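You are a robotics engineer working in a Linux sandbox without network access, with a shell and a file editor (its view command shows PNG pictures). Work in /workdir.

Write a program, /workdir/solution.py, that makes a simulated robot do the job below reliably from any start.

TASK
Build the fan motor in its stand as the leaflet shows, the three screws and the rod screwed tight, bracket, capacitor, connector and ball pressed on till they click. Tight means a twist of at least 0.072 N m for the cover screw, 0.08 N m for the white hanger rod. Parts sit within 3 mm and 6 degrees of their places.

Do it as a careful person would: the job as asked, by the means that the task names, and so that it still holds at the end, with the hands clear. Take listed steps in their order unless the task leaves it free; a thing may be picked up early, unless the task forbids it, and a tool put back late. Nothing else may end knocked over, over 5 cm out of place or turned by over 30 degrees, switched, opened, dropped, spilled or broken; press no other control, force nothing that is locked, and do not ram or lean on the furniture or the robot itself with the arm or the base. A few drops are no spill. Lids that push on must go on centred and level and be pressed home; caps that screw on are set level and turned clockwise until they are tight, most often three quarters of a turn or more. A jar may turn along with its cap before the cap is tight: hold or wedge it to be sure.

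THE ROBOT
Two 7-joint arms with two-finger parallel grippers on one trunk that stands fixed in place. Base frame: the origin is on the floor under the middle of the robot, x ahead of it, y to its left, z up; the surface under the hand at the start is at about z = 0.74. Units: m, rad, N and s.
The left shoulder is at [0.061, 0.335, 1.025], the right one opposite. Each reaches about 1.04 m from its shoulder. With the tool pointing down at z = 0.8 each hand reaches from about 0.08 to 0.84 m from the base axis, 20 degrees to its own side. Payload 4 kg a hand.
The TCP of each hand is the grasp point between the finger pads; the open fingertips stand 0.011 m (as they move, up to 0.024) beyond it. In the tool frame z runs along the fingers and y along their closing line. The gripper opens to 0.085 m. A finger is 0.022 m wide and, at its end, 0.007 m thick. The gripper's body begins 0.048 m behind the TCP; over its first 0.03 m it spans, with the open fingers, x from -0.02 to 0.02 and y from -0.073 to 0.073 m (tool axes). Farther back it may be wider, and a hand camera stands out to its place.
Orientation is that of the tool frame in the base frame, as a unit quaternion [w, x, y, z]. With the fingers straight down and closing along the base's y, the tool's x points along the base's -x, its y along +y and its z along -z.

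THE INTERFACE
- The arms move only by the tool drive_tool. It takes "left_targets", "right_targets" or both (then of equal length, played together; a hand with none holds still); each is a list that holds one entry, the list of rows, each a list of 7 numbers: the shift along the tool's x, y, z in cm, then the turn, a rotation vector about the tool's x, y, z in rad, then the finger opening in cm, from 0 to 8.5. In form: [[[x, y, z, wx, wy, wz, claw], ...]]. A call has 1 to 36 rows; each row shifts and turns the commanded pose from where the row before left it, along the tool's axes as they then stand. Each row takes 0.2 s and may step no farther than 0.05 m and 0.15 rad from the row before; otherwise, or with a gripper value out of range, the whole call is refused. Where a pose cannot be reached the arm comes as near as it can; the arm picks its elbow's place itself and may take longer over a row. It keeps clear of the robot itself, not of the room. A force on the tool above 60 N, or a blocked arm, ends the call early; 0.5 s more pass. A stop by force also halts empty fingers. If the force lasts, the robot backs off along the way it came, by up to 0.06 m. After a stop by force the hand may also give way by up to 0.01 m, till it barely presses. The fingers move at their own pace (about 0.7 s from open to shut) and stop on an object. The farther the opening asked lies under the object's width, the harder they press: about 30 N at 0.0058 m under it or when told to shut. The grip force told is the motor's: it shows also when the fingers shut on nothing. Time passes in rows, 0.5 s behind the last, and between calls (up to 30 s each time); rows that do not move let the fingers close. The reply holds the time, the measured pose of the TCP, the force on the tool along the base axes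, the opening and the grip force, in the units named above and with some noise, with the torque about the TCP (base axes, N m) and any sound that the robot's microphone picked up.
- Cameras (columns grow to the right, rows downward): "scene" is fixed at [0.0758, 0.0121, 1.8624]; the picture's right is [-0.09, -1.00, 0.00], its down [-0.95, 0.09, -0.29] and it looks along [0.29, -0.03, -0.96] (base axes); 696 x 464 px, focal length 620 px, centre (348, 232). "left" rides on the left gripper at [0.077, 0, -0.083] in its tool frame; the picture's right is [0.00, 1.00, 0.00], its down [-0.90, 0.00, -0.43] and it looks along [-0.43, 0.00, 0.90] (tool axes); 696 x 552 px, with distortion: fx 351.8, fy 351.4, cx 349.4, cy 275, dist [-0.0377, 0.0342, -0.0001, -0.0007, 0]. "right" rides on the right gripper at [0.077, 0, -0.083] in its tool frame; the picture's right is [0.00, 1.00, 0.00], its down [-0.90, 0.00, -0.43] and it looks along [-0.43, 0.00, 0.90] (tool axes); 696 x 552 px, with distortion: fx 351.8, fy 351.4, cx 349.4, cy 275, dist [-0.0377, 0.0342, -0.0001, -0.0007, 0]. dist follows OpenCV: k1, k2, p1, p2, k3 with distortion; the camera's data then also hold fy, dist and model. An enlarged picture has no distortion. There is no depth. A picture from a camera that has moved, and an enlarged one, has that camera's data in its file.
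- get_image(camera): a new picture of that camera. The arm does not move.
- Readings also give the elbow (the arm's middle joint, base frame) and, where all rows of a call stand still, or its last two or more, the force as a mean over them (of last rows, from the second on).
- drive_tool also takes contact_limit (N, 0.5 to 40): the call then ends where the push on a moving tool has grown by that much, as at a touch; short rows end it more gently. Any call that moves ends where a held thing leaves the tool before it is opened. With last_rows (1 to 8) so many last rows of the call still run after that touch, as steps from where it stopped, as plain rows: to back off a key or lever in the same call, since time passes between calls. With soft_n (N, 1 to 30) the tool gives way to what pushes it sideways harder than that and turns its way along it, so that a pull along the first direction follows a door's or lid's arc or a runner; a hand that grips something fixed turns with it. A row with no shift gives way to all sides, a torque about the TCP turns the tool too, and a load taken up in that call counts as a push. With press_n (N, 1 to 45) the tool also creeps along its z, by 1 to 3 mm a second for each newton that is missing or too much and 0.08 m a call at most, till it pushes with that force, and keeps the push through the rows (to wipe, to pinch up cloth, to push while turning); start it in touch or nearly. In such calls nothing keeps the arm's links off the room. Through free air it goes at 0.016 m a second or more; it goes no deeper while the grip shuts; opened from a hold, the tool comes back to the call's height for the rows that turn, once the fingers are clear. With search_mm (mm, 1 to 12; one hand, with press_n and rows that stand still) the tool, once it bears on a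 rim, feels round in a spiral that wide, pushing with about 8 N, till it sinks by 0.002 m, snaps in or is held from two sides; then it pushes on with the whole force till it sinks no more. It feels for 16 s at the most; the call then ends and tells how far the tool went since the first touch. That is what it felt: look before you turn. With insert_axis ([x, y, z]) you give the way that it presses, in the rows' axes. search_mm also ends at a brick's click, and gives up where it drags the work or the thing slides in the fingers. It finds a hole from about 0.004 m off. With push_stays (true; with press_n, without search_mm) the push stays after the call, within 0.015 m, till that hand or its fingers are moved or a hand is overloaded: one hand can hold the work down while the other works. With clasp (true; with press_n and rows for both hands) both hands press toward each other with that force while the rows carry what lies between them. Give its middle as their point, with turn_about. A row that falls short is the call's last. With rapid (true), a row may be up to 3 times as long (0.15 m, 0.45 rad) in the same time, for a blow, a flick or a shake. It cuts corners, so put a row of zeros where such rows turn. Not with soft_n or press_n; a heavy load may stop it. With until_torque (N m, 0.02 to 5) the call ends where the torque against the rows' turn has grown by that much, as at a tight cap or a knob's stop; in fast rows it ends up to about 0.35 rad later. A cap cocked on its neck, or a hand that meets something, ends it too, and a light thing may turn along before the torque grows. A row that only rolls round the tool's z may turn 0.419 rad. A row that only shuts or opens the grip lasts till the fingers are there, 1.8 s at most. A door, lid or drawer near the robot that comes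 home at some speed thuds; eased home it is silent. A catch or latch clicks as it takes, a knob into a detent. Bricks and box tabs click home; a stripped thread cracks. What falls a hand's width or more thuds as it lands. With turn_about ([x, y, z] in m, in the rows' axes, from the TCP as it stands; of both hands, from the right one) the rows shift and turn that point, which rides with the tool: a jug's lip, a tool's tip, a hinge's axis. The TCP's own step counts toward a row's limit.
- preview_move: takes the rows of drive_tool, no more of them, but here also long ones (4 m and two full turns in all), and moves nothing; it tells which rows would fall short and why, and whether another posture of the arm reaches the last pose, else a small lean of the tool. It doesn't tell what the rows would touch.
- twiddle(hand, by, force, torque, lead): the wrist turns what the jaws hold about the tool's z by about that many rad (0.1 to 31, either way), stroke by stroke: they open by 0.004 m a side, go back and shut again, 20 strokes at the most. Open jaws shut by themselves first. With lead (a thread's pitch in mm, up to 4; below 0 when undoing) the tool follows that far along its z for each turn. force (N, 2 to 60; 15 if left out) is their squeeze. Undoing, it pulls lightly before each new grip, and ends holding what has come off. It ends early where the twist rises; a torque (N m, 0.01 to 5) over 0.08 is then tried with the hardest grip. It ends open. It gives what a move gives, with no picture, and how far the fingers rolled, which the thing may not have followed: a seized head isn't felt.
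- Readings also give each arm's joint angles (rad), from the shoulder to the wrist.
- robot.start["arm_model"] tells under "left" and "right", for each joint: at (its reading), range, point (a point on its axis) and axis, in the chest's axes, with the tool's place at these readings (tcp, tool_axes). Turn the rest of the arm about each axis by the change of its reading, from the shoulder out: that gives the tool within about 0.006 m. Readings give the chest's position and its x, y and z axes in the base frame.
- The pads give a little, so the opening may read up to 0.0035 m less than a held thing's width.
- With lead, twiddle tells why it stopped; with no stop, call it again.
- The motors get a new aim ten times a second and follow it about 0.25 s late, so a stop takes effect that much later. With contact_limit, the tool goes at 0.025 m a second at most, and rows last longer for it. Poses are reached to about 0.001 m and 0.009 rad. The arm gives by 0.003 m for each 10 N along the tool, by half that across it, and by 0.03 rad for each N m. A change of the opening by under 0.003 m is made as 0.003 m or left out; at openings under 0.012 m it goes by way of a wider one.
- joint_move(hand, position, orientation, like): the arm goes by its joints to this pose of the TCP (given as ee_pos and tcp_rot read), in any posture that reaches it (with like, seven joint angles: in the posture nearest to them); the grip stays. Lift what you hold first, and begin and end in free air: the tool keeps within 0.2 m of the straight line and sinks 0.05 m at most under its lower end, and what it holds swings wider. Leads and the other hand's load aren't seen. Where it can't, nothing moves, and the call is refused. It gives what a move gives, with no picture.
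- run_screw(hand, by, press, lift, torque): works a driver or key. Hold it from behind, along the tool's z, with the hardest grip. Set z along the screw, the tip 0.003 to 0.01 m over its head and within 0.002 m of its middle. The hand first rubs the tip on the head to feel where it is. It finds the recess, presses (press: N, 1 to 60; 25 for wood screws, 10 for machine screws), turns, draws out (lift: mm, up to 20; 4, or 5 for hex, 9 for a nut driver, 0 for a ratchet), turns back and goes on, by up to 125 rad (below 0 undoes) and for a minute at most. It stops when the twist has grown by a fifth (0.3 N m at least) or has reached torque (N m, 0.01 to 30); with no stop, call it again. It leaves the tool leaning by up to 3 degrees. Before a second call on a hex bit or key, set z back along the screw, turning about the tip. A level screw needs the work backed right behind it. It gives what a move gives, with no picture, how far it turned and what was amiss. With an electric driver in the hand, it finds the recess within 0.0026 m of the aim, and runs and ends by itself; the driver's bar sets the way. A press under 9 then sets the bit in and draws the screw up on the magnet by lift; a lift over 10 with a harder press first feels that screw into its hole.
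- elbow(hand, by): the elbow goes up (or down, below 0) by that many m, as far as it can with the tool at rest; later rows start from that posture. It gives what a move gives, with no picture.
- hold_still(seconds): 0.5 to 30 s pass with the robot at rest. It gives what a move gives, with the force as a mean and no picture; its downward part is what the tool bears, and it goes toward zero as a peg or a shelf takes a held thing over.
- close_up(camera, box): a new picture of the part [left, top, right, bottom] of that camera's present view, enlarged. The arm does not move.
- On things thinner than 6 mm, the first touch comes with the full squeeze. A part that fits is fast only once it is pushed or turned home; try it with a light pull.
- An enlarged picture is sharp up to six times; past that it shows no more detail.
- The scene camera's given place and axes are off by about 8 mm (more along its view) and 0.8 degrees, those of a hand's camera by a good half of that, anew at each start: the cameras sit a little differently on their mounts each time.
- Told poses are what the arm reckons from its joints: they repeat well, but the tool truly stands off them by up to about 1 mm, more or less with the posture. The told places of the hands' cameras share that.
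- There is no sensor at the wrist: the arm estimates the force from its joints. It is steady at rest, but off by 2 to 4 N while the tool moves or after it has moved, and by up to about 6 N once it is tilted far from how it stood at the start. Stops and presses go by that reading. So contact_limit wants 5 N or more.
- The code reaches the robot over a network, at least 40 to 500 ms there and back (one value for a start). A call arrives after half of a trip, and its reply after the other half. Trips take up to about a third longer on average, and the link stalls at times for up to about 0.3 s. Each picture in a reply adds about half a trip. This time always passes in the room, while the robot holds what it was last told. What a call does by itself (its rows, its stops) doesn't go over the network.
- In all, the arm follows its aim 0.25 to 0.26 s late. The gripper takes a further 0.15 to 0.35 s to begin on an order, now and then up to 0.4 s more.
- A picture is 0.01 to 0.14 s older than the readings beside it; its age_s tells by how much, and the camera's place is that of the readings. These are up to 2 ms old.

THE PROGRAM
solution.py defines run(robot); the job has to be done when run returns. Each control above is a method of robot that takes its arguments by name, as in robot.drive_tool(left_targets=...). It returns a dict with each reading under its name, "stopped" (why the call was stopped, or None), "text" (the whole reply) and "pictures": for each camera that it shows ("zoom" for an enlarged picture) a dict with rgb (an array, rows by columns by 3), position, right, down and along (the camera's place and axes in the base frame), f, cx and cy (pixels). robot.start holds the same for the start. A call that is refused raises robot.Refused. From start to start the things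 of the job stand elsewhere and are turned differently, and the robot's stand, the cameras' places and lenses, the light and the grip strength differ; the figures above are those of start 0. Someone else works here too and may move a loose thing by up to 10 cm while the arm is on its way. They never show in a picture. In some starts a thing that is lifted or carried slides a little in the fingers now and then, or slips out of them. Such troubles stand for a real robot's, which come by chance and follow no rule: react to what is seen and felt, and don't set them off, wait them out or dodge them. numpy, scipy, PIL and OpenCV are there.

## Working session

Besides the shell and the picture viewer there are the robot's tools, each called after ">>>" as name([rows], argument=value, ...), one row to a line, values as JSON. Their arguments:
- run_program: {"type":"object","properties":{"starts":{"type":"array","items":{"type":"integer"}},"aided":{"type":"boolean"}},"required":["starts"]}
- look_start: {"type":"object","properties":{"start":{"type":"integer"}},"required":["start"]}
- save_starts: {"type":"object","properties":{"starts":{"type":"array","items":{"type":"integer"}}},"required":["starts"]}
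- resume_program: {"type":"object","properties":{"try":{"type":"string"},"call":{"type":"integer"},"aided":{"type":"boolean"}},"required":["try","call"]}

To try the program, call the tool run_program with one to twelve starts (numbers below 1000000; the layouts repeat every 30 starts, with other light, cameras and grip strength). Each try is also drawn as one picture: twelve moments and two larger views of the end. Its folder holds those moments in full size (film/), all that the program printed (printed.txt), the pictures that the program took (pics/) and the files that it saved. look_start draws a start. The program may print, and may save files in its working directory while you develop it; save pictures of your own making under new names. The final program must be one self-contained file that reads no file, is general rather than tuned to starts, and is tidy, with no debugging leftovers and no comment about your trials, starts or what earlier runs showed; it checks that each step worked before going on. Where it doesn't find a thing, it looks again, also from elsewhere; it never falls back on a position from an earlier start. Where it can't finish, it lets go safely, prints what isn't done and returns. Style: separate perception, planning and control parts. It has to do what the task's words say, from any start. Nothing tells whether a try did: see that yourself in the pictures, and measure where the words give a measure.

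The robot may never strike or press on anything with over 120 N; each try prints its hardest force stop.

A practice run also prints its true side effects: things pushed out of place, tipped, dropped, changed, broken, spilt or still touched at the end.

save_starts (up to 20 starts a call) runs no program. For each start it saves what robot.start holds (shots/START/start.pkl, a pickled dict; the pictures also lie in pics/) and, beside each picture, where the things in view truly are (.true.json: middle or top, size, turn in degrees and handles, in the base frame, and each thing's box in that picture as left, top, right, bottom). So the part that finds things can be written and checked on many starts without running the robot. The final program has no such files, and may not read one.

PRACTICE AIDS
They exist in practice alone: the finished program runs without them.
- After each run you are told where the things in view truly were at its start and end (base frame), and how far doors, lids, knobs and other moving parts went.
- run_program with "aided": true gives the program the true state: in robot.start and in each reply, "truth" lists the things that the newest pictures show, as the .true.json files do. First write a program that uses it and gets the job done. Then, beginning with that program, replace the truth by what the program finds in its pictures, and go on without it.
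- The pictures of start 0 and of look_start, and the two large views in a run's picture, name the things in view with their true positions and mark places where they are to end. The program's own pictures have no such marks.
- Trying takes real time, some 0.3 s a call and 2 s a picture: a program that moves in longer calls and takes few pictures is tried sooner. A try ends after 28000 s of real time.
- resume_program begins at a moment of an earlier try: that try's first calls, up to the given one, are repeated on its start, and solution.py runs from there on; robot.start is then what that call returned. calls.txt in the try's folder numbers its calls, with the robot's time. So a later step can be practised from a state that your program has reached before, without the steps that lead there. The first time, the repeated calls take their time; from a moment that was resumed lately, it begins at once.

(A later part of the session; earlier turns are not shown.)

```bash
cd /workdir && cat src/f_control.py; sed -n 1,250p src/g_job.py
```

```text
# ======================================================================================
# Control: the arms
# ======================================================================================

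ARM_GIVE = 0.5 * MM     # for each newton of a steady push

Load = namedtuple('Load', 'shape pose width')    # a held part, with its pose in the tool frame


class Link:
    """Passes calls on to the robot and keeps its latest readings."""

    def __init__(self, robot):
        self.robot, self.readings, self.snapped = robot, robot.start, False

    def act(self, control, **arguments):
        try:
            self.readings = getattr(self.robot, control)(**arguments)
        except self.robot.Refused as refusal:
            raise Failure(f'{control} was refused: {refusal}')
        self.snapped |= any('heard' in line and ('snap' in line or 'click' in line)
                            for line in self.readings['text'].splitlines())
        return self.readings


class Hand:
    """One arm with its gripper and camera."""

    def __init__(self, link, name):
        self.link, self.name = link, name
        self.side = 1 if name == 'left' else -1
        start = link.robot.start
        chest = Pose(start['chest position'], orthonormal(np.array(start['chest axes']).T))
        self.arm = Linkage(start['arm_model'][name], chest, self.side)
        self.home = None            # where it waits
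        self.bias = np.zeros(3)     # added to told places, so that both hands agree on the motor
        self.camera_error, self.white = Pose(), np.ones(3)
        self.aim, self.claw, self.load = self.pose, self.opening, None

    def reading(self, what):
        return np.array(self.link.readings[f'{self.name}_{what}'])

    @property
    def pose(self):
        return Pose(self.reading('ee_pos') + self.bias, Rotation.from_quat(np.roll(self.reading('tcp_rot'), -1)).as_matrix())

    @property
    def opening(self):
        return float(self.reading('opening'))

    @property
    def body(self):
        return gripper(self.pose, self.opening)

    @property
    def carried(self):
        return Thing(self.load.shape, self.pose @ self.load.pose)

    @property
    def outline(self):
        """Points on the gripper and on what it holds, in the tool frame."""
        points = gripper(Pose(), max(self.opening, self.claw)).skin[::2]
        return np.vstack([points, self.load.pose @ self.load.shape.skin[::3]]) if self.load else points

    def holds(self, width):
        return -4 * MM < self.opening - width < 2.5 * MM

    def oversees(self, point):
        return self.side * point[1] > 0 or length((point - self.arm.shoulder)[:2]) < 0.68

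    def reluctance(self, point):
        """The cost of sending this hand to a point: it keeps to its own side."""
        return 4 * max(0, -self.side * point[1])

    def play(self, poses, rest=0, **options):
        """Runs through poses and openings row by row. Tells whether the robot ended that early."""
        rows, start = [], self.aim
        for goal in [*poses, *[None] * rest]:
            step = Pose()
            if isinstance(goal, Pose):
                step, self.aim = self.aim.inv() @ goal, goal
            elif goal is not None:
                self.claw = goal
            rows.append([*(step.p * 100).tolist(), *turn_vector(step.R).tolist(), min(float(self.claw), FULL_OPENING) * 100])
        for first in range(0, len(rows), 36):
            stop = self.link.act('drive_tool', **{f'{self.name}_targets': [rows[first:first + 36]]}, **options)['stopped']
            if stop:
                course = unit(self.aim.p - start.p)
                on_line = self.aim.shifted(course * ((self.pose.p - self.aim.p) @ course))
                self.aim = on_line if "row's line" in stop else self.pose
                return True
        return False

    def move(self, goal, step=40 * MM, rest=0):
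        """A straight move through free air. If the hand misses its aim, it takes its bearings and goes on."""
        if not (self.follow(goal, step, rest, 3 * MM) or self.follow(goal, step, rest, 8 * MM)):
            raise Failure(f'the {self.name} hand cannot reach {goal.p.round(3)}')

    def follow(self, goal, step, rest, tolerance):
        """Goes in legs short enough to keep the elbow up. Rows are relative, so each reading serves to correct
        the idea of where they have put the aim. Tells whether the hand kept to that aim."""
        poses = self.arm.line(self.aim, goal, step)
        long_way = len(poses) > 5
        while poses:
            count = self.arm.leg(self.reading('joint angles'), poses) if long_way else len(poses)
            leg, poses = poses[:count], poses[count:]
            if self.play(leg, 0 if poses else rest):
                raise Failure(f'the {self.name} hand was stopped: {self.link.readings["stopped"]}')
            miss = self.aim.inv() @ self.pose
            if length(miss.p) > tolerance or length(turn_vector(miss.R)) > 0.1:
                self.aim = self.pose
                return False
            self.aim = self.aim @ Pose(0.4 * miss.p, turn(0.2 * turn_vector(miss.R)))
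            if long_way:
                self.raise_elbow()
        return True

    def back_off(self, way):
        self.move(self.aim @ Pose(-Z * way))

    def raise_elbow(self):
        if self.arm.elbow_astray(self.reading('joint angles')):
            self.link.act('elbow', hand=self.name, by=0.3)

    def swing_to(self, goal):
        """A move by the joints, high above the bench, into the posture with the elbow up."""
        self.link.act('joint_move', hand=self.name, position=(goal.p - self.bias).tolist(),
                      orientation=np.roll(Rotation.from_matrix(goal.R).as_quat(), 1).tolist(),
                      like=self.arm.posture(goal).tolist())
        self.aim = goal if length(self.pose.p - goal.p) < 3 * MM else self.pose

    def feel(self, goal, limit=7):
        """Goes towards the goal until the tool touches something. Tells whether it did."""
        return self.play(self.arm.line(self.aim, goal, 4 * MM), contact_limit=limit)

    def push(self, force, stir=0.0, aside=0 * Z):
        """Presses straight down with that force for a while, and eases off. To stir, it goes round in a
        circle of that radius, about a point that may lie aside."""
        centre = self.aim.shifted(aside)
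        circle_ = [centre, *(centre.shifted(stir * heading(k * np.pi / 4)) for k in range(10)), centre]
        if not self.play(circle_ if stir else [], 3 if stir else 8, press_n=force, insert_axis=(-Z @ self.aim.R).tolist()):
            pressed = self.pose
            self.aim = pressed.shifted(-Z * force * ARM_GIVE)
            self.play([pressed], rest=1)
        self.aim = self.pose

    def twiddle(self, angle, torque, lead=0.0):
        """Turns what is between the fingers clockwise. Tells whether the twist rose to that torque."""
        reply = self.link.act('twiddle', hand=self.name, by=angle, force=30, torque=torque, lead=lead / MM)
        self.aim, self.claw = self.pose, self.opening
        return 'torque asked' in (reply['stopped'] or '')

    def set_claw(self, opening):
        self.play([opening], rest=1)

    def spread(self):
        """Takes the fingers out of the camera's sight with the next move."""
        self.claw = max(self.claw, 0.06)

    def picture(self, point, radius, others=()):
        """An enlarged picture of what lies within the radius round the point."""
        seen = (self.pose @ CAMERA_ON_TOOL @ self.camera_error).inv() @ point
        lens = self.link.robot.start['pictures'][self.name]
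        size = np.array(lens['rgb'].shape[1::-1])
        ray = seen[:2] / seen[2]
        middle = np.array([lens['cx'], lens['cy']]) + lens['f'] * ray * (1 + lens['dist'][0] * ray @ ray)
        half = size * np.clip(radius * lens['f'] * length(seen) / seen[2] ** 2 / size[1], 1 / 12, 1 / 2)
        middle = np.clip(middle, half, size - half)
        reply = self.link.robot.close_up(camera=self.name, box=np.r_[middle - half, middle + half].tolist())
        picture = dict(reply['pictures']['zoom'])
        picture['position'] = picture['position'] + self.bias
        return View(picture, self.camera_error, self.white, [self.body, *others])


# ======================================================================================
# Control: the job
# ======================================================================================

MISSING = -3 * MM       # fingertips that get this far below a seated part's top have found no part
SEARCH = [0, 0] + [0.6 * MM * heading(k * np.pi / 2) for k in (0, 2, 1, 3)] + [1.3 * MM * heading(k + 0.5) for k in range(6)]


class Job:
    """Builds the motor."""

    def __init__(self, robot):
        self.link, self.scene = Link(robot), Scene()
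        self.hands = Hand(self.link, 'left'), Hand(self.link, 'right')
        self.post_hands(0.0, 0.36)
        self.steps, self.done = leaflet_steps(), []
        self.lost, self.mistaken = [], []       # parts that have gone astray; sightings that were not borne out
        self.setbacks = 0

    def whim(self, hand, tool):
        """A cost by chance for each way to hold a hand. It changes and grows with the setbacks in a step."""
        leanings = np.random.default_rng([self.setbacks, hand.side + 1]).uniform(-1, 1, (3, 3))
        return 0.25 * self.setbacks * (1 + np.sin(2 * np.sum(leanings * tool.R) + 3 * leanings[0, 0]))

    # ---- Getting about ----

    def other(self, hand):
        return self.hands[hand is self.hands[0]]

    def post_hands(self, middle, aside):
        """Gives the hands their places to wait, that far to both sides of a y."""
        for hand in self.hands:
            place = np.array([0.33, middle + aside * hand.side, 1.06])
            hand.home = pointing_down(place, hand.arm.azimuth(place))
            self.other(hand).arm.neighbour = hand.arm.bones(hand.arm.posture(hand.home))

    def by_nearness(self):
        return sorted(self.hands, key=lambda hand: length(hand.aim.p - self.scene.motor.p))

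    def obstacles(self, hand):
        other = self.other(hand)
        return [*self.scene.things, other.body, *([other.carried] if other.load else [])]

    def travel(self, hand, goal, rest=0):
        waypoints = route(hand.arm, hand.aim, goal, hand.outline, self.obstacles(hand), self.scene.bench + BOARD_HEIGHT)
        for pose in waypoints:
            hand.move(pose, rest=rest if pose is goal else 0)

    def park(self, hand):
        if length(hand.aim.p - hand.home.p) > 0.01:
            self.travel(hand, hand.home)

    def look(self, hand, point, radius=0.06, distance=0.19, slant=12, bearing=None):
        self.park(self.other(hand))
        bearing = hand.arm.azimuth(point) if bearing is None else bearing
        self.travel(hand, plan_look(hand.arm, hand.outline, self.obstacles(hand), point, distance, slant * DEG, bearing), 2)
        return hand.picture(point, radius)

    def look_twice(self, hand, thing):
        """Two close views of a thing, at different slants."""
        size = thing.shape.size
        hand.spread()
        views = [self.look(hand, thing.middle, max(0.06, 1.2 * size), 0.17 + 1.3 * size, slant) for slant in (12, 32)]
        for view in views:
            view.explain(self.scene.near(thing.middle, 0.1, but=thing))
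        return views

    # ---- Finding things ----

    def set_up(self):
        for hand in self.hands[::-1]:
            if self.scene.motor is None:
                hand.swing_to(hand.home)
        self.find_motor(self.hands[0])
        for hand in self.hands:
            self.calibrate(hand)
        self.scene.fixtures = [Thing(LEAFLET, self.scene.motor @ LEAFLET_PLACE)]
        self.note(self.survey([step.shape for step in self.steps] + [STRIP, DRIVER]))

    def find_motor(self, hand):
        for x, y in (0.44, 0.1), (0.36, 0.1), (0.4, -0.1), (0.44, 0.3):
            spot = np.array([x, y, 1.12])
            self.travel(hand, leaning(pointing_down(spot, 0), np.pi, 0.3, spot), 2)
            stand = find_stand(hand.picture(np.array([x + 0.06, y - 0.02, BENCH_TOP]), 0.22), BENCH_TOP)
            if stand:
                return self.note_motor(upright([*stand.p[:2], BENCH_TOP + RIM_HEIGHT], stand.yaw))
        raise Failure('the stand is not to be seen')

    def note_motor(self, pose):
        self.scene.motor, self.scene.built['lower cover'] = pose, Thing(LOWER_COVER, pose)
        for hand in self.hands:
            hand.arm.wall = pose.p[1] - WALL_DISTANCE
        self.post_hands(pose.p[1], 0.51)

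    def calibrate(self, hand):
        """Finds how the hand's camera sits, from three views of the stand that agree and a touch on its plate."""
        motor, sights, trio = self.scene.motor, [], None
        for roll, distance in (0, 0.27), (-1.2, 0.2), (1.2, 0.2), (-0.7, 0.23), (0.7, 0.23), (0, 0.19):
            with contextlib.suppress(Failure):
                view = self.look(hand, motor.p, 0.1, distance, 14, hand.arm.azimuth(motor.p) + roll)
                stand = find_stand(view, self.scene.bench, (motor.p, 25 * MM))
                sights += [(view, stand)] if stand else []
            trio = min(itertools.combinations(sights, 3), key=lambda trio: calibrate(trio)[2], default=None)
            if trio and calibrate(trio)[2] < 0.7 * MM:
                break
        if not trio:
            raise Failure(f'the {hand.name} camera does not make out the stand')
        plate = calibrate(trio)[1] @ np.array([-0.09, 0, PLATE_HEIGHT - RIM_HEIGHT])
        hand.camera_error, seen, _ = calibrate(trio, self.feel_height(hand, plate) + RIM_HEIGHT - PLATE_HEIGHT)
        hand.white = white_of(*trio[0])
        if hand is self.hands[0]:
            self.note_motor(seen)
        else:
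            hand.bias, hand.aim = hand.bias + motor.p - seen.p, hand.aim.shifted(motor.p - seen.p)

    def feel_height(self, hand, point):
        hand.set_claw(0)
        over = pointing_down(point + Z * 0.075, hand.arm.azimuth(point))
        self.travel(hand, over)
        hand.move(over.shifted(-Z * 0.035))
        self.sink(hand, over.shifted(-Z * 0.07))
        height = hand.pose.p[2] - finger_length(0) + 0.3 * MM
        hand.move(over)
        hand.set_claw(0.06)
        return height

    def sink(self, hand, goal):
        """Goes down gently to the goal, or till the tool bears on something. Gives the way that was left."""
        for _ in range(4):
            before = hand.aim.p[2]
            if not hand.feel(goal):
                return 0.0
            self.check_load(hand)
            if before - hand.aim.p[2] < 1.2 * MM or hand.aim.p[2] - goal.p[2] < MM:
                break
        return hand.aim.p[2] - goal.p[2]

    def overview(self, hand, point, distance=0.345):
        """A view from high up, in a list; or an empty list where the hand cannot get to."""
        hand.spread()
        with contextlib.suppress(Failure):
            return [self.look(hand, np.r_[point[:2], self.scene.bench + BOARD_HEIGHT], 0.39 * distance, distance, 10)]
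        return []

    def hand_for(self, point):
        return self.hands[int(point[1] < self.scene.motor.p[1])]

    def survey(self, shapes, xs=(-0.1, 0.11), ys=(0.19, 0.39)):
        """Looks over the bench on both sides of the stand for things of these shapes."""
        views = [view for hand in self.hands[::-1] for row, y in enumerate(ys) for x in (xs[::-1] if row % 2 else xs)
                 for view in self.overview(hand, self.scene.motor.p + [x, y * hand.side, 0])]
        return self.recognise(views, shapes)

    def recognise(self, views, shapes):
        mistaken = [thing for thing in self.mistaken if thing.shape in shapes]
        return recognise(views, shapes, self.scene.bench, self.scene.things + mistaken)

    def note(self, things):
        for thing in things:
            (self.scene.fixtures if thing.shape in (STRIP, DRIVER) else self.scene.loose).append(thing)

    def search(self, shape, point=None):
        """Looks for a thing that is missing: first near the point where it was, then everywhere."""
        def nearby():
            hand = self.hand_for(point)
            return self.recognise(self.overview(hand, point, 0.36) + self.overview(hand, point, 0.23), [shape])

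        def on_stand():
            hand, motor = self.by_nearness()[0], self.scene.motor
            hand.spread()
            views = [self.look(hand, motor.p, 0.11, 0.29, 16, hand.arm.azimuth(motor.p) + roll) for roll in (-1.3, 1.3)]
            return find_on_stand(views, shape, motor, self.scene.things + self.mistaken)

        everywhere = functools.partial(self.survey, [shape])
        closely = functools.partial(self.survey, [shape], (-0.19, 0, 0.18), (0.07, 0.27, 0.47))
        if point is None:
            looks = closely, on_stand, everywhere
        elif self.scene.over_stand(point):
            looks = on_stand, nearby, everywhere, closely
        else:
            looks = nearby, everywhere, on_stand, closely
        for look in looks:
            found = look()
            if found:
                return self.note(found)
        self.mistaken.clear()

    def examine(self, hand, thing):
        """Measures a loose thing from close by. Gives it anew, with the ground that it rests on."""
        views, shape, bench = self.look_twice(hand, thing), thing.shape, self.scene.bench
        self.scene.loose.remove(thing)
        if self.scene.over_stand(thing.middle):
            seen, least, ground = perched(shape, thing.pose, views), FAIR_QUALITY, Level(bench + PLATE_HEIGHT)
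        else:
            starts = [thing.pose] + sightings(views[0], shape, bench + BOARD_HEIGHT, 1, (thing.middle, 12 * MM))
            seen = finest(settle(shape, start, views, bench) for start in starts
                          if possible(Thing(shape, start), self.scene.things))
            least, ground = LEAST_QUALITY, seen and Ground(views[0], seen.middle, bench)
        if seen is None or seen.quality < least:
            self.search(shape, thing.middle)
            self.mistaken.append(thing)
            raise Failure(f'the {shape.name} was not where it had been seen')
        seen = right_way_up(seen, views[0])
        self.scene.loose.append(seen)
        return seen, ground

    # ---- Taking things ----

    def fetch(self, step):
        """Gets the step's part into a hand that can put it in. Gives that hand."""
        for turn_ in range(4):
            thing = self.choose_part(step.shape)
            hand = self.hand_for(thing.middle)
            thing, ground = self.examine(hand, thing)
            awkward = thing.fallen and turn_ == 0 and self.setbacks % 3 == 2
            grasp, purpose = self.choose_grasp(self.hands, thing, ground, step, awkward)
            if grasp.hand is not hand:
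                hand = grasp.hand
                thing, ground = self.examine(hand, thing)
                grasp, purpose = self.choose_grasp([hand], thing, ground, step, awkward)
            self.pick(grasp, thing)
            if purpose == 'work':
                return hand
            if purpose == 'pass':
                return self.pass_over(hand, step)
            self.lay_down(hand, step, purpose == 'right')
        raise Failure(f'the {step.shape.name} offers no hold')

    def choose_part(self, shape):
        """The loose part of that shape that is easiest to take."""
        if not any(thing.shape is shape for thing in self.scene.loose):
            strips = (thing.middle for thing in self.scene.fixtures if thing.shape is STRIP and shape is SCREW)
            self.search(shape, next(strips, None))
        things = [thing for thing in self.scene.loose if thing.shape is shape]
        if not things:
            raise Failure(f'no {shape.name} is to be found')
        things.sort(key=lambda thing: thing.pose.tilt - 20 * room(thing.skin, self.scene.near(thing.middle, 0.05, but=thing)))
        return things[self.setbacks // 3 % len(things)]

    def useful_grasp(self, hands, thing, ground, step):
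        """A grasp with which to put the thing in, to pass it to the other hand or to right it; with that purpose."""
        def working(grasp):
            cost, tool = self.setting(grasp.hand, step, grasp.tool.inv() @ thing.pose, grasp.width, step.entry)
            return cost if tool else None

        if not thing.fallen:
            purpose, sequel = 'work', working
        elif thing.shape is SCREW:
```

```bash
cd /workdir && sed -n 250,640p src/g_job.py
```

```text
        elif thing.shape is SCREW:
            if overhangs(thing, ground):
                return None
            purpose, sequel = 'pass', lambda _: 0
            carried = pointing_down(Z * 0.036, 0).inv()
            hands = [hand for hand in hands if self.setting(self.other(hand), step, carried, 9 * MM, step.entry)[1]]
        else:
            purpose, sequel = 'right', functools.partial(cost_of_righting, thing=thing)
        holds = (FALLEN_HOLDS if thing.fallen else WORKING_HOLDS)[thing.shape]
        grasp = plan_grasp(hands, thing, holds, self.scene, ground, sequel, self.whim)
        return grasp and (grasp, purpose)

    def choose_grasp(self, hands, thing, ground, step, awkward):
        """A useful grasp; or, if there is none or the thing has proved to lie awkwardly, one with which to shift it."""
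        choice = not awkward and self.useful_grasp(hands, thing, ground, step)
        if choice:
            return choice
        holds = SHIFTING_HOLDS.get((thing.shape, thing.fallen), []) + (FALLEN_HOLDS if thing.fallen else WORKING_HOLDS)[thing.shape]
        grasp = plan_grasp(hands, thing, holds, self.scene, ground, lambda _: 0, self.whim)
        if grasp:
            return grasp, 'shift'
        raise Failure(f'there is no room for the fingers at the {thing.shape.name}')

    def pick(self, grasp, thing):
        hand, tool, width, opening = grasp
        over = above(tool, thing)
        hand.set_claw(opening)
        self.travel(hand, over, 2)
        view = hand.picture(thing.middle, max(0.05, 1.2 * thing.shape.size))
        view.explain(self.scene.near(thing.middle, 0.1, but=thing))
        seen = fit(thing.shape, thing.pose, [view], 1.5 * MM, LEVEL)
        if view.edge_score(thing.shape, seen)[0] < 0.15 or length(seen.p - thing.pose.p) > 3 * MM:
            raise Failure(f'the {thing.shape.name} has moved')
        to_the_floor = tool.p[2] - finger_length(width) - thing.skin[:, 2].min() < 1.2 * MM
        beyond = 3 * MM * to_the_floor
        if self.sink(hand, tool.shifted(-Z * beyond)) > beyond + 2.5 * MM:
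            hand.move(over)
            raise Failure(f'the fingers met something at the {thing.shape.name}')
        hand.set_claw(0)
        if not hand.holds(width):
            hand.set_claw(opening)
            hand.move(over)
            raise Failure(f'the fingers missed the {thing.shape.name}')
        slip = (hand.pose.inv() @ tool.p) * [1, 0, not to_the_floor]
        hand.load = Load(thing.shape, (tool.inv() @ thing.pose).shifted(slip), width)
        self.scene.loose.remove(thing)
        hand.move(over, 15 * MM)
        self.check_load(hand)

    def check_load(self, hand):
        if hand.load and not hand.holds(hand.load.width):
            raise Failure(f'the {hand.load.shape.name} has slipped from the fingers')

    def regard(self, hand):
        """Finds how the held part sits in the fingers, with the other hand's camera looking on from the side.
        Gives the view of the holding hand."""
        part, watcher, views = hand.carried, self.other(hand), []
        radius = max(0.045, 1.15 * part.shape.size)
        watcher.spread()
        with contextlib.suppress(Failure):
            self.travel(watcher, plan_side_look(watcher.arm, watcher.outline, self.obstacles(watcher), part, hand.body), 2)
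            views.append(watcher.picture(part.middle, radius, [hand.body]))
        self.park(watcher)
        views.insert(0, hand.picture(part.pose.p, radius))
        self.check_load(hand)
        hand.load = hand.load._replace(pose=hand.pose.inv() @ held_pose(hand.carried, hand.pose, views))
        return views[0]

    def pass_over(self, giver, step):
        """Hands a part that is held by its foot to the other hand, which takes it by its top."""
        taker, shape = self.other(giver), step.shape
        width = WORKING_HOLDS[shape][0].width * MM
        meeting = plan_meeting(giver, taker, self.scene,
                               lambda grip: self.setting(taker, step, grip.inv(), width, step.entry)[1], self.whim)
        if not meeting:
            raise Failure(f'the hands cannot meet to pass the {shape.name}')
        showing, grip = meeting
        self.travel(giver, showing, 2)
        taker.set_claw(0.05)
        views = []
        for pose in backed_off(giver.carried.pose @ grip):
            (taker.move if views else functools.partial(self.travel, taker))(pose, rest=2)
            views.append(taker.picture(giver.carried.middle, 0.055, [giver.body]))
        seen = spot(shape, giver.carried.pose, views, 4.5 * MM, swings(giver.pose.R[:, 1]))
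        self.check_load(giver)
        if seen.quality < LEAST_QUALITY:
            raise Failure(f'the {taker.name} camera does not make out the {shape.name}')
        taking = seen.pose @ grip
        taker.set_claw(width + 9 * MM)
        taker.move(taking @ Pose(-Z * 0.015))
        taker.feel(taking)
        slip = (taker.pose.inv() @ taking.p) * [1, 0, 1]
        taker.set_claw(0)
        if not taker.holds(width) or slip[2] > 2.5 * MM:
            taker.set_claw(width + 9 * MM)
            taker.back_off(0.05)
            raise Failure(f'the {taker.name} hand missed the {shape.name}')
        giver.set_claw(giver.load.width + 8 * MM)
        giver.load, taker.load = None, Load(shape, grip.inv().shifted(slip), width)
        giver.back_off(0.05)
        self.park(giver)
        return taker

    def lay_down(self, hand, step, righted=False):
        """Puts the held part down, upright or as it lay, where it can be taken up again in a better way."""
        self.park(self.other(hand))
        resting = Pose() if righted else hand.carried.footing.inv() @ hand.carried.pose
        boards = Level(self.scene.bench + BOARD_HEIGHT)
        tool = plan_laying(hand, resting, self.scene, lambda thing: self.useful_grasp(self.hands, thing, boards, step))
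        self.travel(hand, tool.shifted(Z * 0.03))
        self.sink(hand, tool.shifted(-Z * 12 * MM))
        self.scene.loose.append(hand.carried)
        self.let_go(hand)

    def let_go(self, hand):
        thing, width = hand.carried, hand.load.width
        hand.load = None
        hand.set_claw(width + 8 * MM)
        hand.move(above(hand.aim, thing), 15 * MM)

    # ---- Putting things in ----

    def setting(self, hand, step, carried, width, slack, now=None):
        return plan_setting(hand.arm, carried, width + 8 * MM, seat_of(step, self.scene), self.scene.things,
                            rise_of(step), slack * MM, step.shape.turns, now)

    def aligned(self, hand, step, now):
        """The tool pose with the held part on its seat."""
        for slack in step.entry, step.drop:
            tool = self.setting(hand, step, hand.load.pose, hand.load.width, slack, now)[1]
            if tool:
                return tool
        raise Failure(f'the {step.name} cannot be put in as it is held')

    def put_in(self, hand, step):
        """Lowers the held part onto its seat; where it does not enter, looks again and tries beside.
        Gives how far above its seat it has stopped."""
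        rise, tool = rise_of(step), None
        for offset in SEARCH:
            tool = self.aligned(hand, step, tool)
            if length(tool.shifted(Z * rise).p - hand.aim.p) > 2 * MM:
                self.travel(hand, tool.shifted(Z * rise), 2)
            view = self.regard(hand)
            view.hands = [*view.hands, hand.carried]
            self.remeasure(step.mate, [view], np.array([*step.offset[:2], step.mouth]) * MM, 0.6 * step.shape.size + 6 * MM)
            tool = self.aligned(hand, step, tool)
            hand.move(tool.shifted(offset + Z * (depth_of(step) + 8 * MM)))
            height = self.lower(hand, step, tool.shifted(offset - Z * 8 * MM))
            if height < step.drop * MM:
                return height
            hand.move(hand.aim.shifted(Z * (rise - height)), rest=2)
        raise Failure(f'the {step.name} does not go in')

    def lower(self, hand, step, goal):
        """Lowers the held part, and wriggles it where it has entered but sticks. The collar may have to draw
        the shaft to the middle of the upper cover. Gives the height above the seat."""
        self.sink(hand, goal)
        for stir in 1.5 * MM, 2.5 * MM:
            height = self.height_over_seat(hand, step)
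            if step.entry * MM < height < depth_of(step) - 3 * MM:
                centre = self.scene.built['upper cover'] if step.shape is COLLAR and height < 6 * MM else hand.carried
                hand.push(8, stir, (centre.pose.p - hand.carried.pose.p) * [1, 1, 0])
                self.check_load(hand)
        return self.height_over_seat(hand, step)

    def height_over_seat(self, hand, step):
        return hand.carried.pose.p[2] - seat_of(step, self.scene).p[2]

    def remeasure(self, name, views, mouth=None, radius=0.0):
        """Fits a part of the motor anew, and last by its edges round the mouth that another part is to enter."""
        thing = self.scene.built[name]
        for view in views:
            view.explain(self.scene.near(thing.middle, 0.1, but=thing))
        pose = fit(thing.shape, thing.pose, views, 1.5 * MM, BUILT_IN)
        if radius:
            pose = fit(thing.shape.detail(mouth, radius), pose, views, 0.8 * MM, (0.3 * MM, 0.3 * MM) + BUILT_IN[2:5] + (1e-4,))
        self.scene.built[name] = Thing(thing.shape, pose)

    def press(self, hand, forces):
        """Pushes down, harder and harder, till something snaps or slides."""
        start = hand.pose.p[2]
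        for force in forces:
            if not self.link.snapped and start - hand.pose.p[2] < 5 * MM:
                hand.push(force)

    def gauge(self, step, then=None, within=np.inf):
        """Feels with the fingertips how far a part stands above its seat; if asked, after doing something to it,
        provided it is there and within that height."""
        hand, tool, opening, rise = plan_push(self.by_nearness(), step, self.scene)
        self.park(self.other(hand))
        hand.set_claw(opening)
        self.travel(hand, tool.shifted(Z * rise))
        height = self.sink(hand, tool.shifted(-Z * 6 * MM)) - 6 * MM
        if then and MISSING < height < within:
            then(hand)
            hand.move(hand.aim.shifted(Z * 3 * MM))
            height = self.sink(hand, tool.shifted(-Z * 6 * MM)) - 6 * MM
        hand.move(tool.shifted(Z * rise))
        return height

    def inspect(self, step):
        """Makes sure that a part is on its seat: by sight, and by touch where a doubt remains."""
        sure = self.scene.built[step.name].quality > 0
        views = self.look_twice(self.by_nearness()[0], self.scene.built[step.name])
        self.remeasure(step.name, views)
        seated = looks_seated(self.scene.built[step.name], views)
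        if step.shape in PUSHES and not (sure and seated):
            height = self.gauge(step, lambda hand: hand.push(10, MM))
            if abs(height) > 2.2 * MM:
                self.unbuild(step, height)
        elif not seated:
            self.unbuild(step, 0.0)

    def unbuild(self, step, height):
        """Takes note that a part is not on its seat after all, but at that height or missing."""
        thing = Thing(step.shape, self.scene.built.pop(step.name).pose.shifted(Z * height))
        (self.scene.loose if height > MISSING else self.lost).append(thing)
        raise Failure(f'the {step.name} is not on its seat')

    def snap_home(self, step):
        if not self.link.snapped:
            height = self.gauge(step, lambda hand: self.press(hand, (22, 32, 42)), step.entry * MM)
            if not (self.link.snapped or MISSING < height < MM):
                self.unbuild(step, height)

    # ---- Screwing ----

    def tighten_screw(self, step):
        """Turns a screw till the pads slip round its head, which takes more twist than is asked for."""
        screw, height = self.scene.built[step.name].pose, self.gauge(step)
        if not MISSING < height < step.entry * MM:
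            self.unbuild(step, height)
        hand, offset, first, middle, last = plan_screw_strokes(self.by_nearness(), screw, self.scene.motor)
        self.park(self.other(hand))
        hand.set_claw(16 * MM)
        look = functools.partial(self.look, hand, screw.p + Z * 0.02, 0.03, 0.16, 8, middle)
        for turns in [max(height + MM, 0) / SCREW_PITCH + 0.2] + [0.9] * 5:
            self.wind_screw(hand, functools.partial(screw_tool, screw, offset), first, last, turns)
            before = look()
            before.explain([self.scene.built[step.mate]])
            screw = screw_head(screw, before)
            held = self.nip_screw(hand, functools.partial(screw_tool, screw, 0.6 * offset), middle)
            if held and likeness(screw, before, look()) > 0.9 and self.gauge(step) < 1.2 * MM:
                return
            hand.set_claw(16 * MM)
        self.unbuild(step, self.gauge(step))

    def wind_screw(self, hand, tool_at, first, last, turns):
        """Runs a screw down in long strokes, till the turns are made or the head slips from the pads."""
        forth = [tool_at(bearing, 0.3 * MM) for bearing in np.linspace(first, last, 11)]
        back = [tool_at(bearing, 3 * MM) for bearing in np.linspace(last, first, 9)]
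        self.travel(hand, tool_at(first, 0.02))
        self.sink(hand, back[-1])
        for stroke in range(int(turns * 2 * np.pi / (first - last)) + 1):
            if hand.play([*back[:9 * (stroke > 0)], forth[0], 0.0, *forth[1:], 16 * MM], rapid=True):
                hand.set_claw(16 * MM)
                break
            hand.raise_elbow()
        hand.move(hand.aim.shifted(Z * 0.015))

    def nip_screw(self, hand, tool_at, middle):
        """An eighth of a turn with a deep grip. Tells whether the pads kept hold of the head."""
        stroke = [tool_at(middle + angle, -0.5 * MM) for angle in np.linspace(0.4, -0.4, 9)]
        self.travel(hand, stroke[0].shifted(Z * 0.015))
        self.sink(hand, stroke[0])
        hand.play([0.0, *stroke[1:]])
        held = hand.opening > 7.8 * MM
        hand.set_claw(16 * MM)
        hand.move(hand.aim.shifted(Z * 0.015))
        return held

    def tighten_rod(self, step):
        rod, bracket = (self.scene.built[name].pose for name in (step.name, 'bracket'))
        tight = False
        for _ in range(4):
            height = self.gauge(step)
            if not MISSING < height < step.entry * MM:
                self.unbuild(step, height)
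            if tight and height < 1.5 * MM:
                return
            turner, turning, holder, holding = plan_rod_turning(self.hands, rod, upright(bracket.p, self.scene.motor.yaw),
                                                                self.scene.things)
            self.park(turner)
            holder.set_claw(56 * MM)
            self.travel(holder, holding @ Pose(-Z * 0.05))
            holder.feel(holding, 10)
            holder.set_claw(0)
            tight = self.turn_rod(turner, turning, height)
            self.park(turner)
            holder.set_claw(56 * MM)
            holder.move(holding @ Pose(-Z * 0.05))
        raise Failure('the rod does not come tight')

    def turn_rod(self, hand, turning, height):
        """Runs the rod nearly down in long strokes, and then turns it till the twist rises. Tells whether it did."""
        rolls = [turning @ upright((0, 0, 0), roll) for roll in np.linspace(-2.5, 2.5, 13)]
        advance = ROD_PITCH * 5 / (2 * np.pi)
        hand.set_claw(32 * MM)
        self.travel(hand, rolls[0].shifted(Z * 0.05))
        self.sink(hand, rolls[0])
        strokes = int((height - 0.6 * MM) / advance)
        for stroke in range(strokes):
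            forth = [pose.shifted(-Z * advance * (stroke + k / 12)) for k, pose in enumerate(rolls)]
            back = [pose.shifted(-Z * advance * (stroke + 1)) for pose in rolls[::-1]]
            if hand.play([0.0, *forth[1:], 32 * MM, *back[1:7 if stroke == strokes - 1 else 13]], rapid=True):
                break
        tight = any(hand.twiddle(6.0, 0.15, ROD_PITCH) for _ in range(3))
        hand.set_claw(32 * MM)
        hand.move(hand.aim.shifted(Z * 0.06))
        return tight

    # ---- The steps ----

    def place(self, step):
        hand = self.fetch(step)
        self.link.snapped = False
        height = self.put_in(hand, step)
        if step.finish == 'snap':
            self.press(hand, (20, 30))
        self.scene.built[step.name] = Thing(step.shape, seat_of(step, self.scene), float(height < step.entry * MM))
        self.let_go(hand)

    def recover(self, step):
        """Gets both hands free after something has failed, and finds what has been lost. A part that has
        slipped right over its seat may have fallen into place."""
        if any(hand.load for hand in self.hands):
            self.link.act('hold_still', seconds=1.5)
        for hand in self.hands:
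            dropped = hand.load and not hand.holds(hand.load.width) and hand.carried
            if dropped:
                hand.load, seat = None, seat_of(step, self.scene)
                if length((dropped.pose.p - seat.p)[:2]) < 5 * MM:
                    self.scene.built[step.name] = Thing(step.shape, seat, 0)
                else:
                    self.lost.append(dropped)
            if not hand.load and hand.opening > hand.claw + 2 * MM:
                hand.set_claw(hand.opening + 8 * MM)
            if dropped:
                hand.back_off(0.04)
        for hand in self.hands:
            if hand.load:
                self.lay_down(hand, step)
        while self.lost:
            thing = self.lost.pop()
            self.search(thing.shape, thing.middle)

    def work(self, step):
        finish = {'snap': self.snap_home, 'tighten screw': self.tighten_screw, 'tighten rod': self.tighten_rod}
        self.recover(step)
        if step.name not in self.scene.built:
            self.place(step)
        if step.finish:
            finish[step.finish](step)
        if step.shape is not SCREW:
            self.inspect(step)

    def persist(self, name, action, most):
        """Tries an action till it works out."""
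        for setbacks in range(most):
            self.setbacks = setbacks
            try:
                return action()
            except Failure as failure:
                print(f'{name}: {failure}')
        raise Failure(f'giving up at the {name}')

    def build(self):
        self.persist('first look', self.set_up, 3)
        for step in self.steps:
            self.link.snapped = False
            self.persist(step.name, functools.partial(self.work, step), 10)
            self.done.append(step)

    def withdraw(self):
        """Sets down what is still held, and takes both hands clear."""
        for hand in self.hands:
            with contextlib.suppress(Failure):
                if hand.load:
                    self.sink(hand, hand.aim.shifted(Z * (self.scene.bench - hand.carried.skin[:, 2].min())))
                    self.let_go(hand)
            with contextlib.suppress(Failure):
                self.park(hand)


def run(robot):
    job = Job(robot)
    try:
        job.build()
    except Failure as failure:
        print(f'{failure}; not done: {", ".join(step.name for step in job.steps if step not in job.done)}')
    job.withdraw()
```

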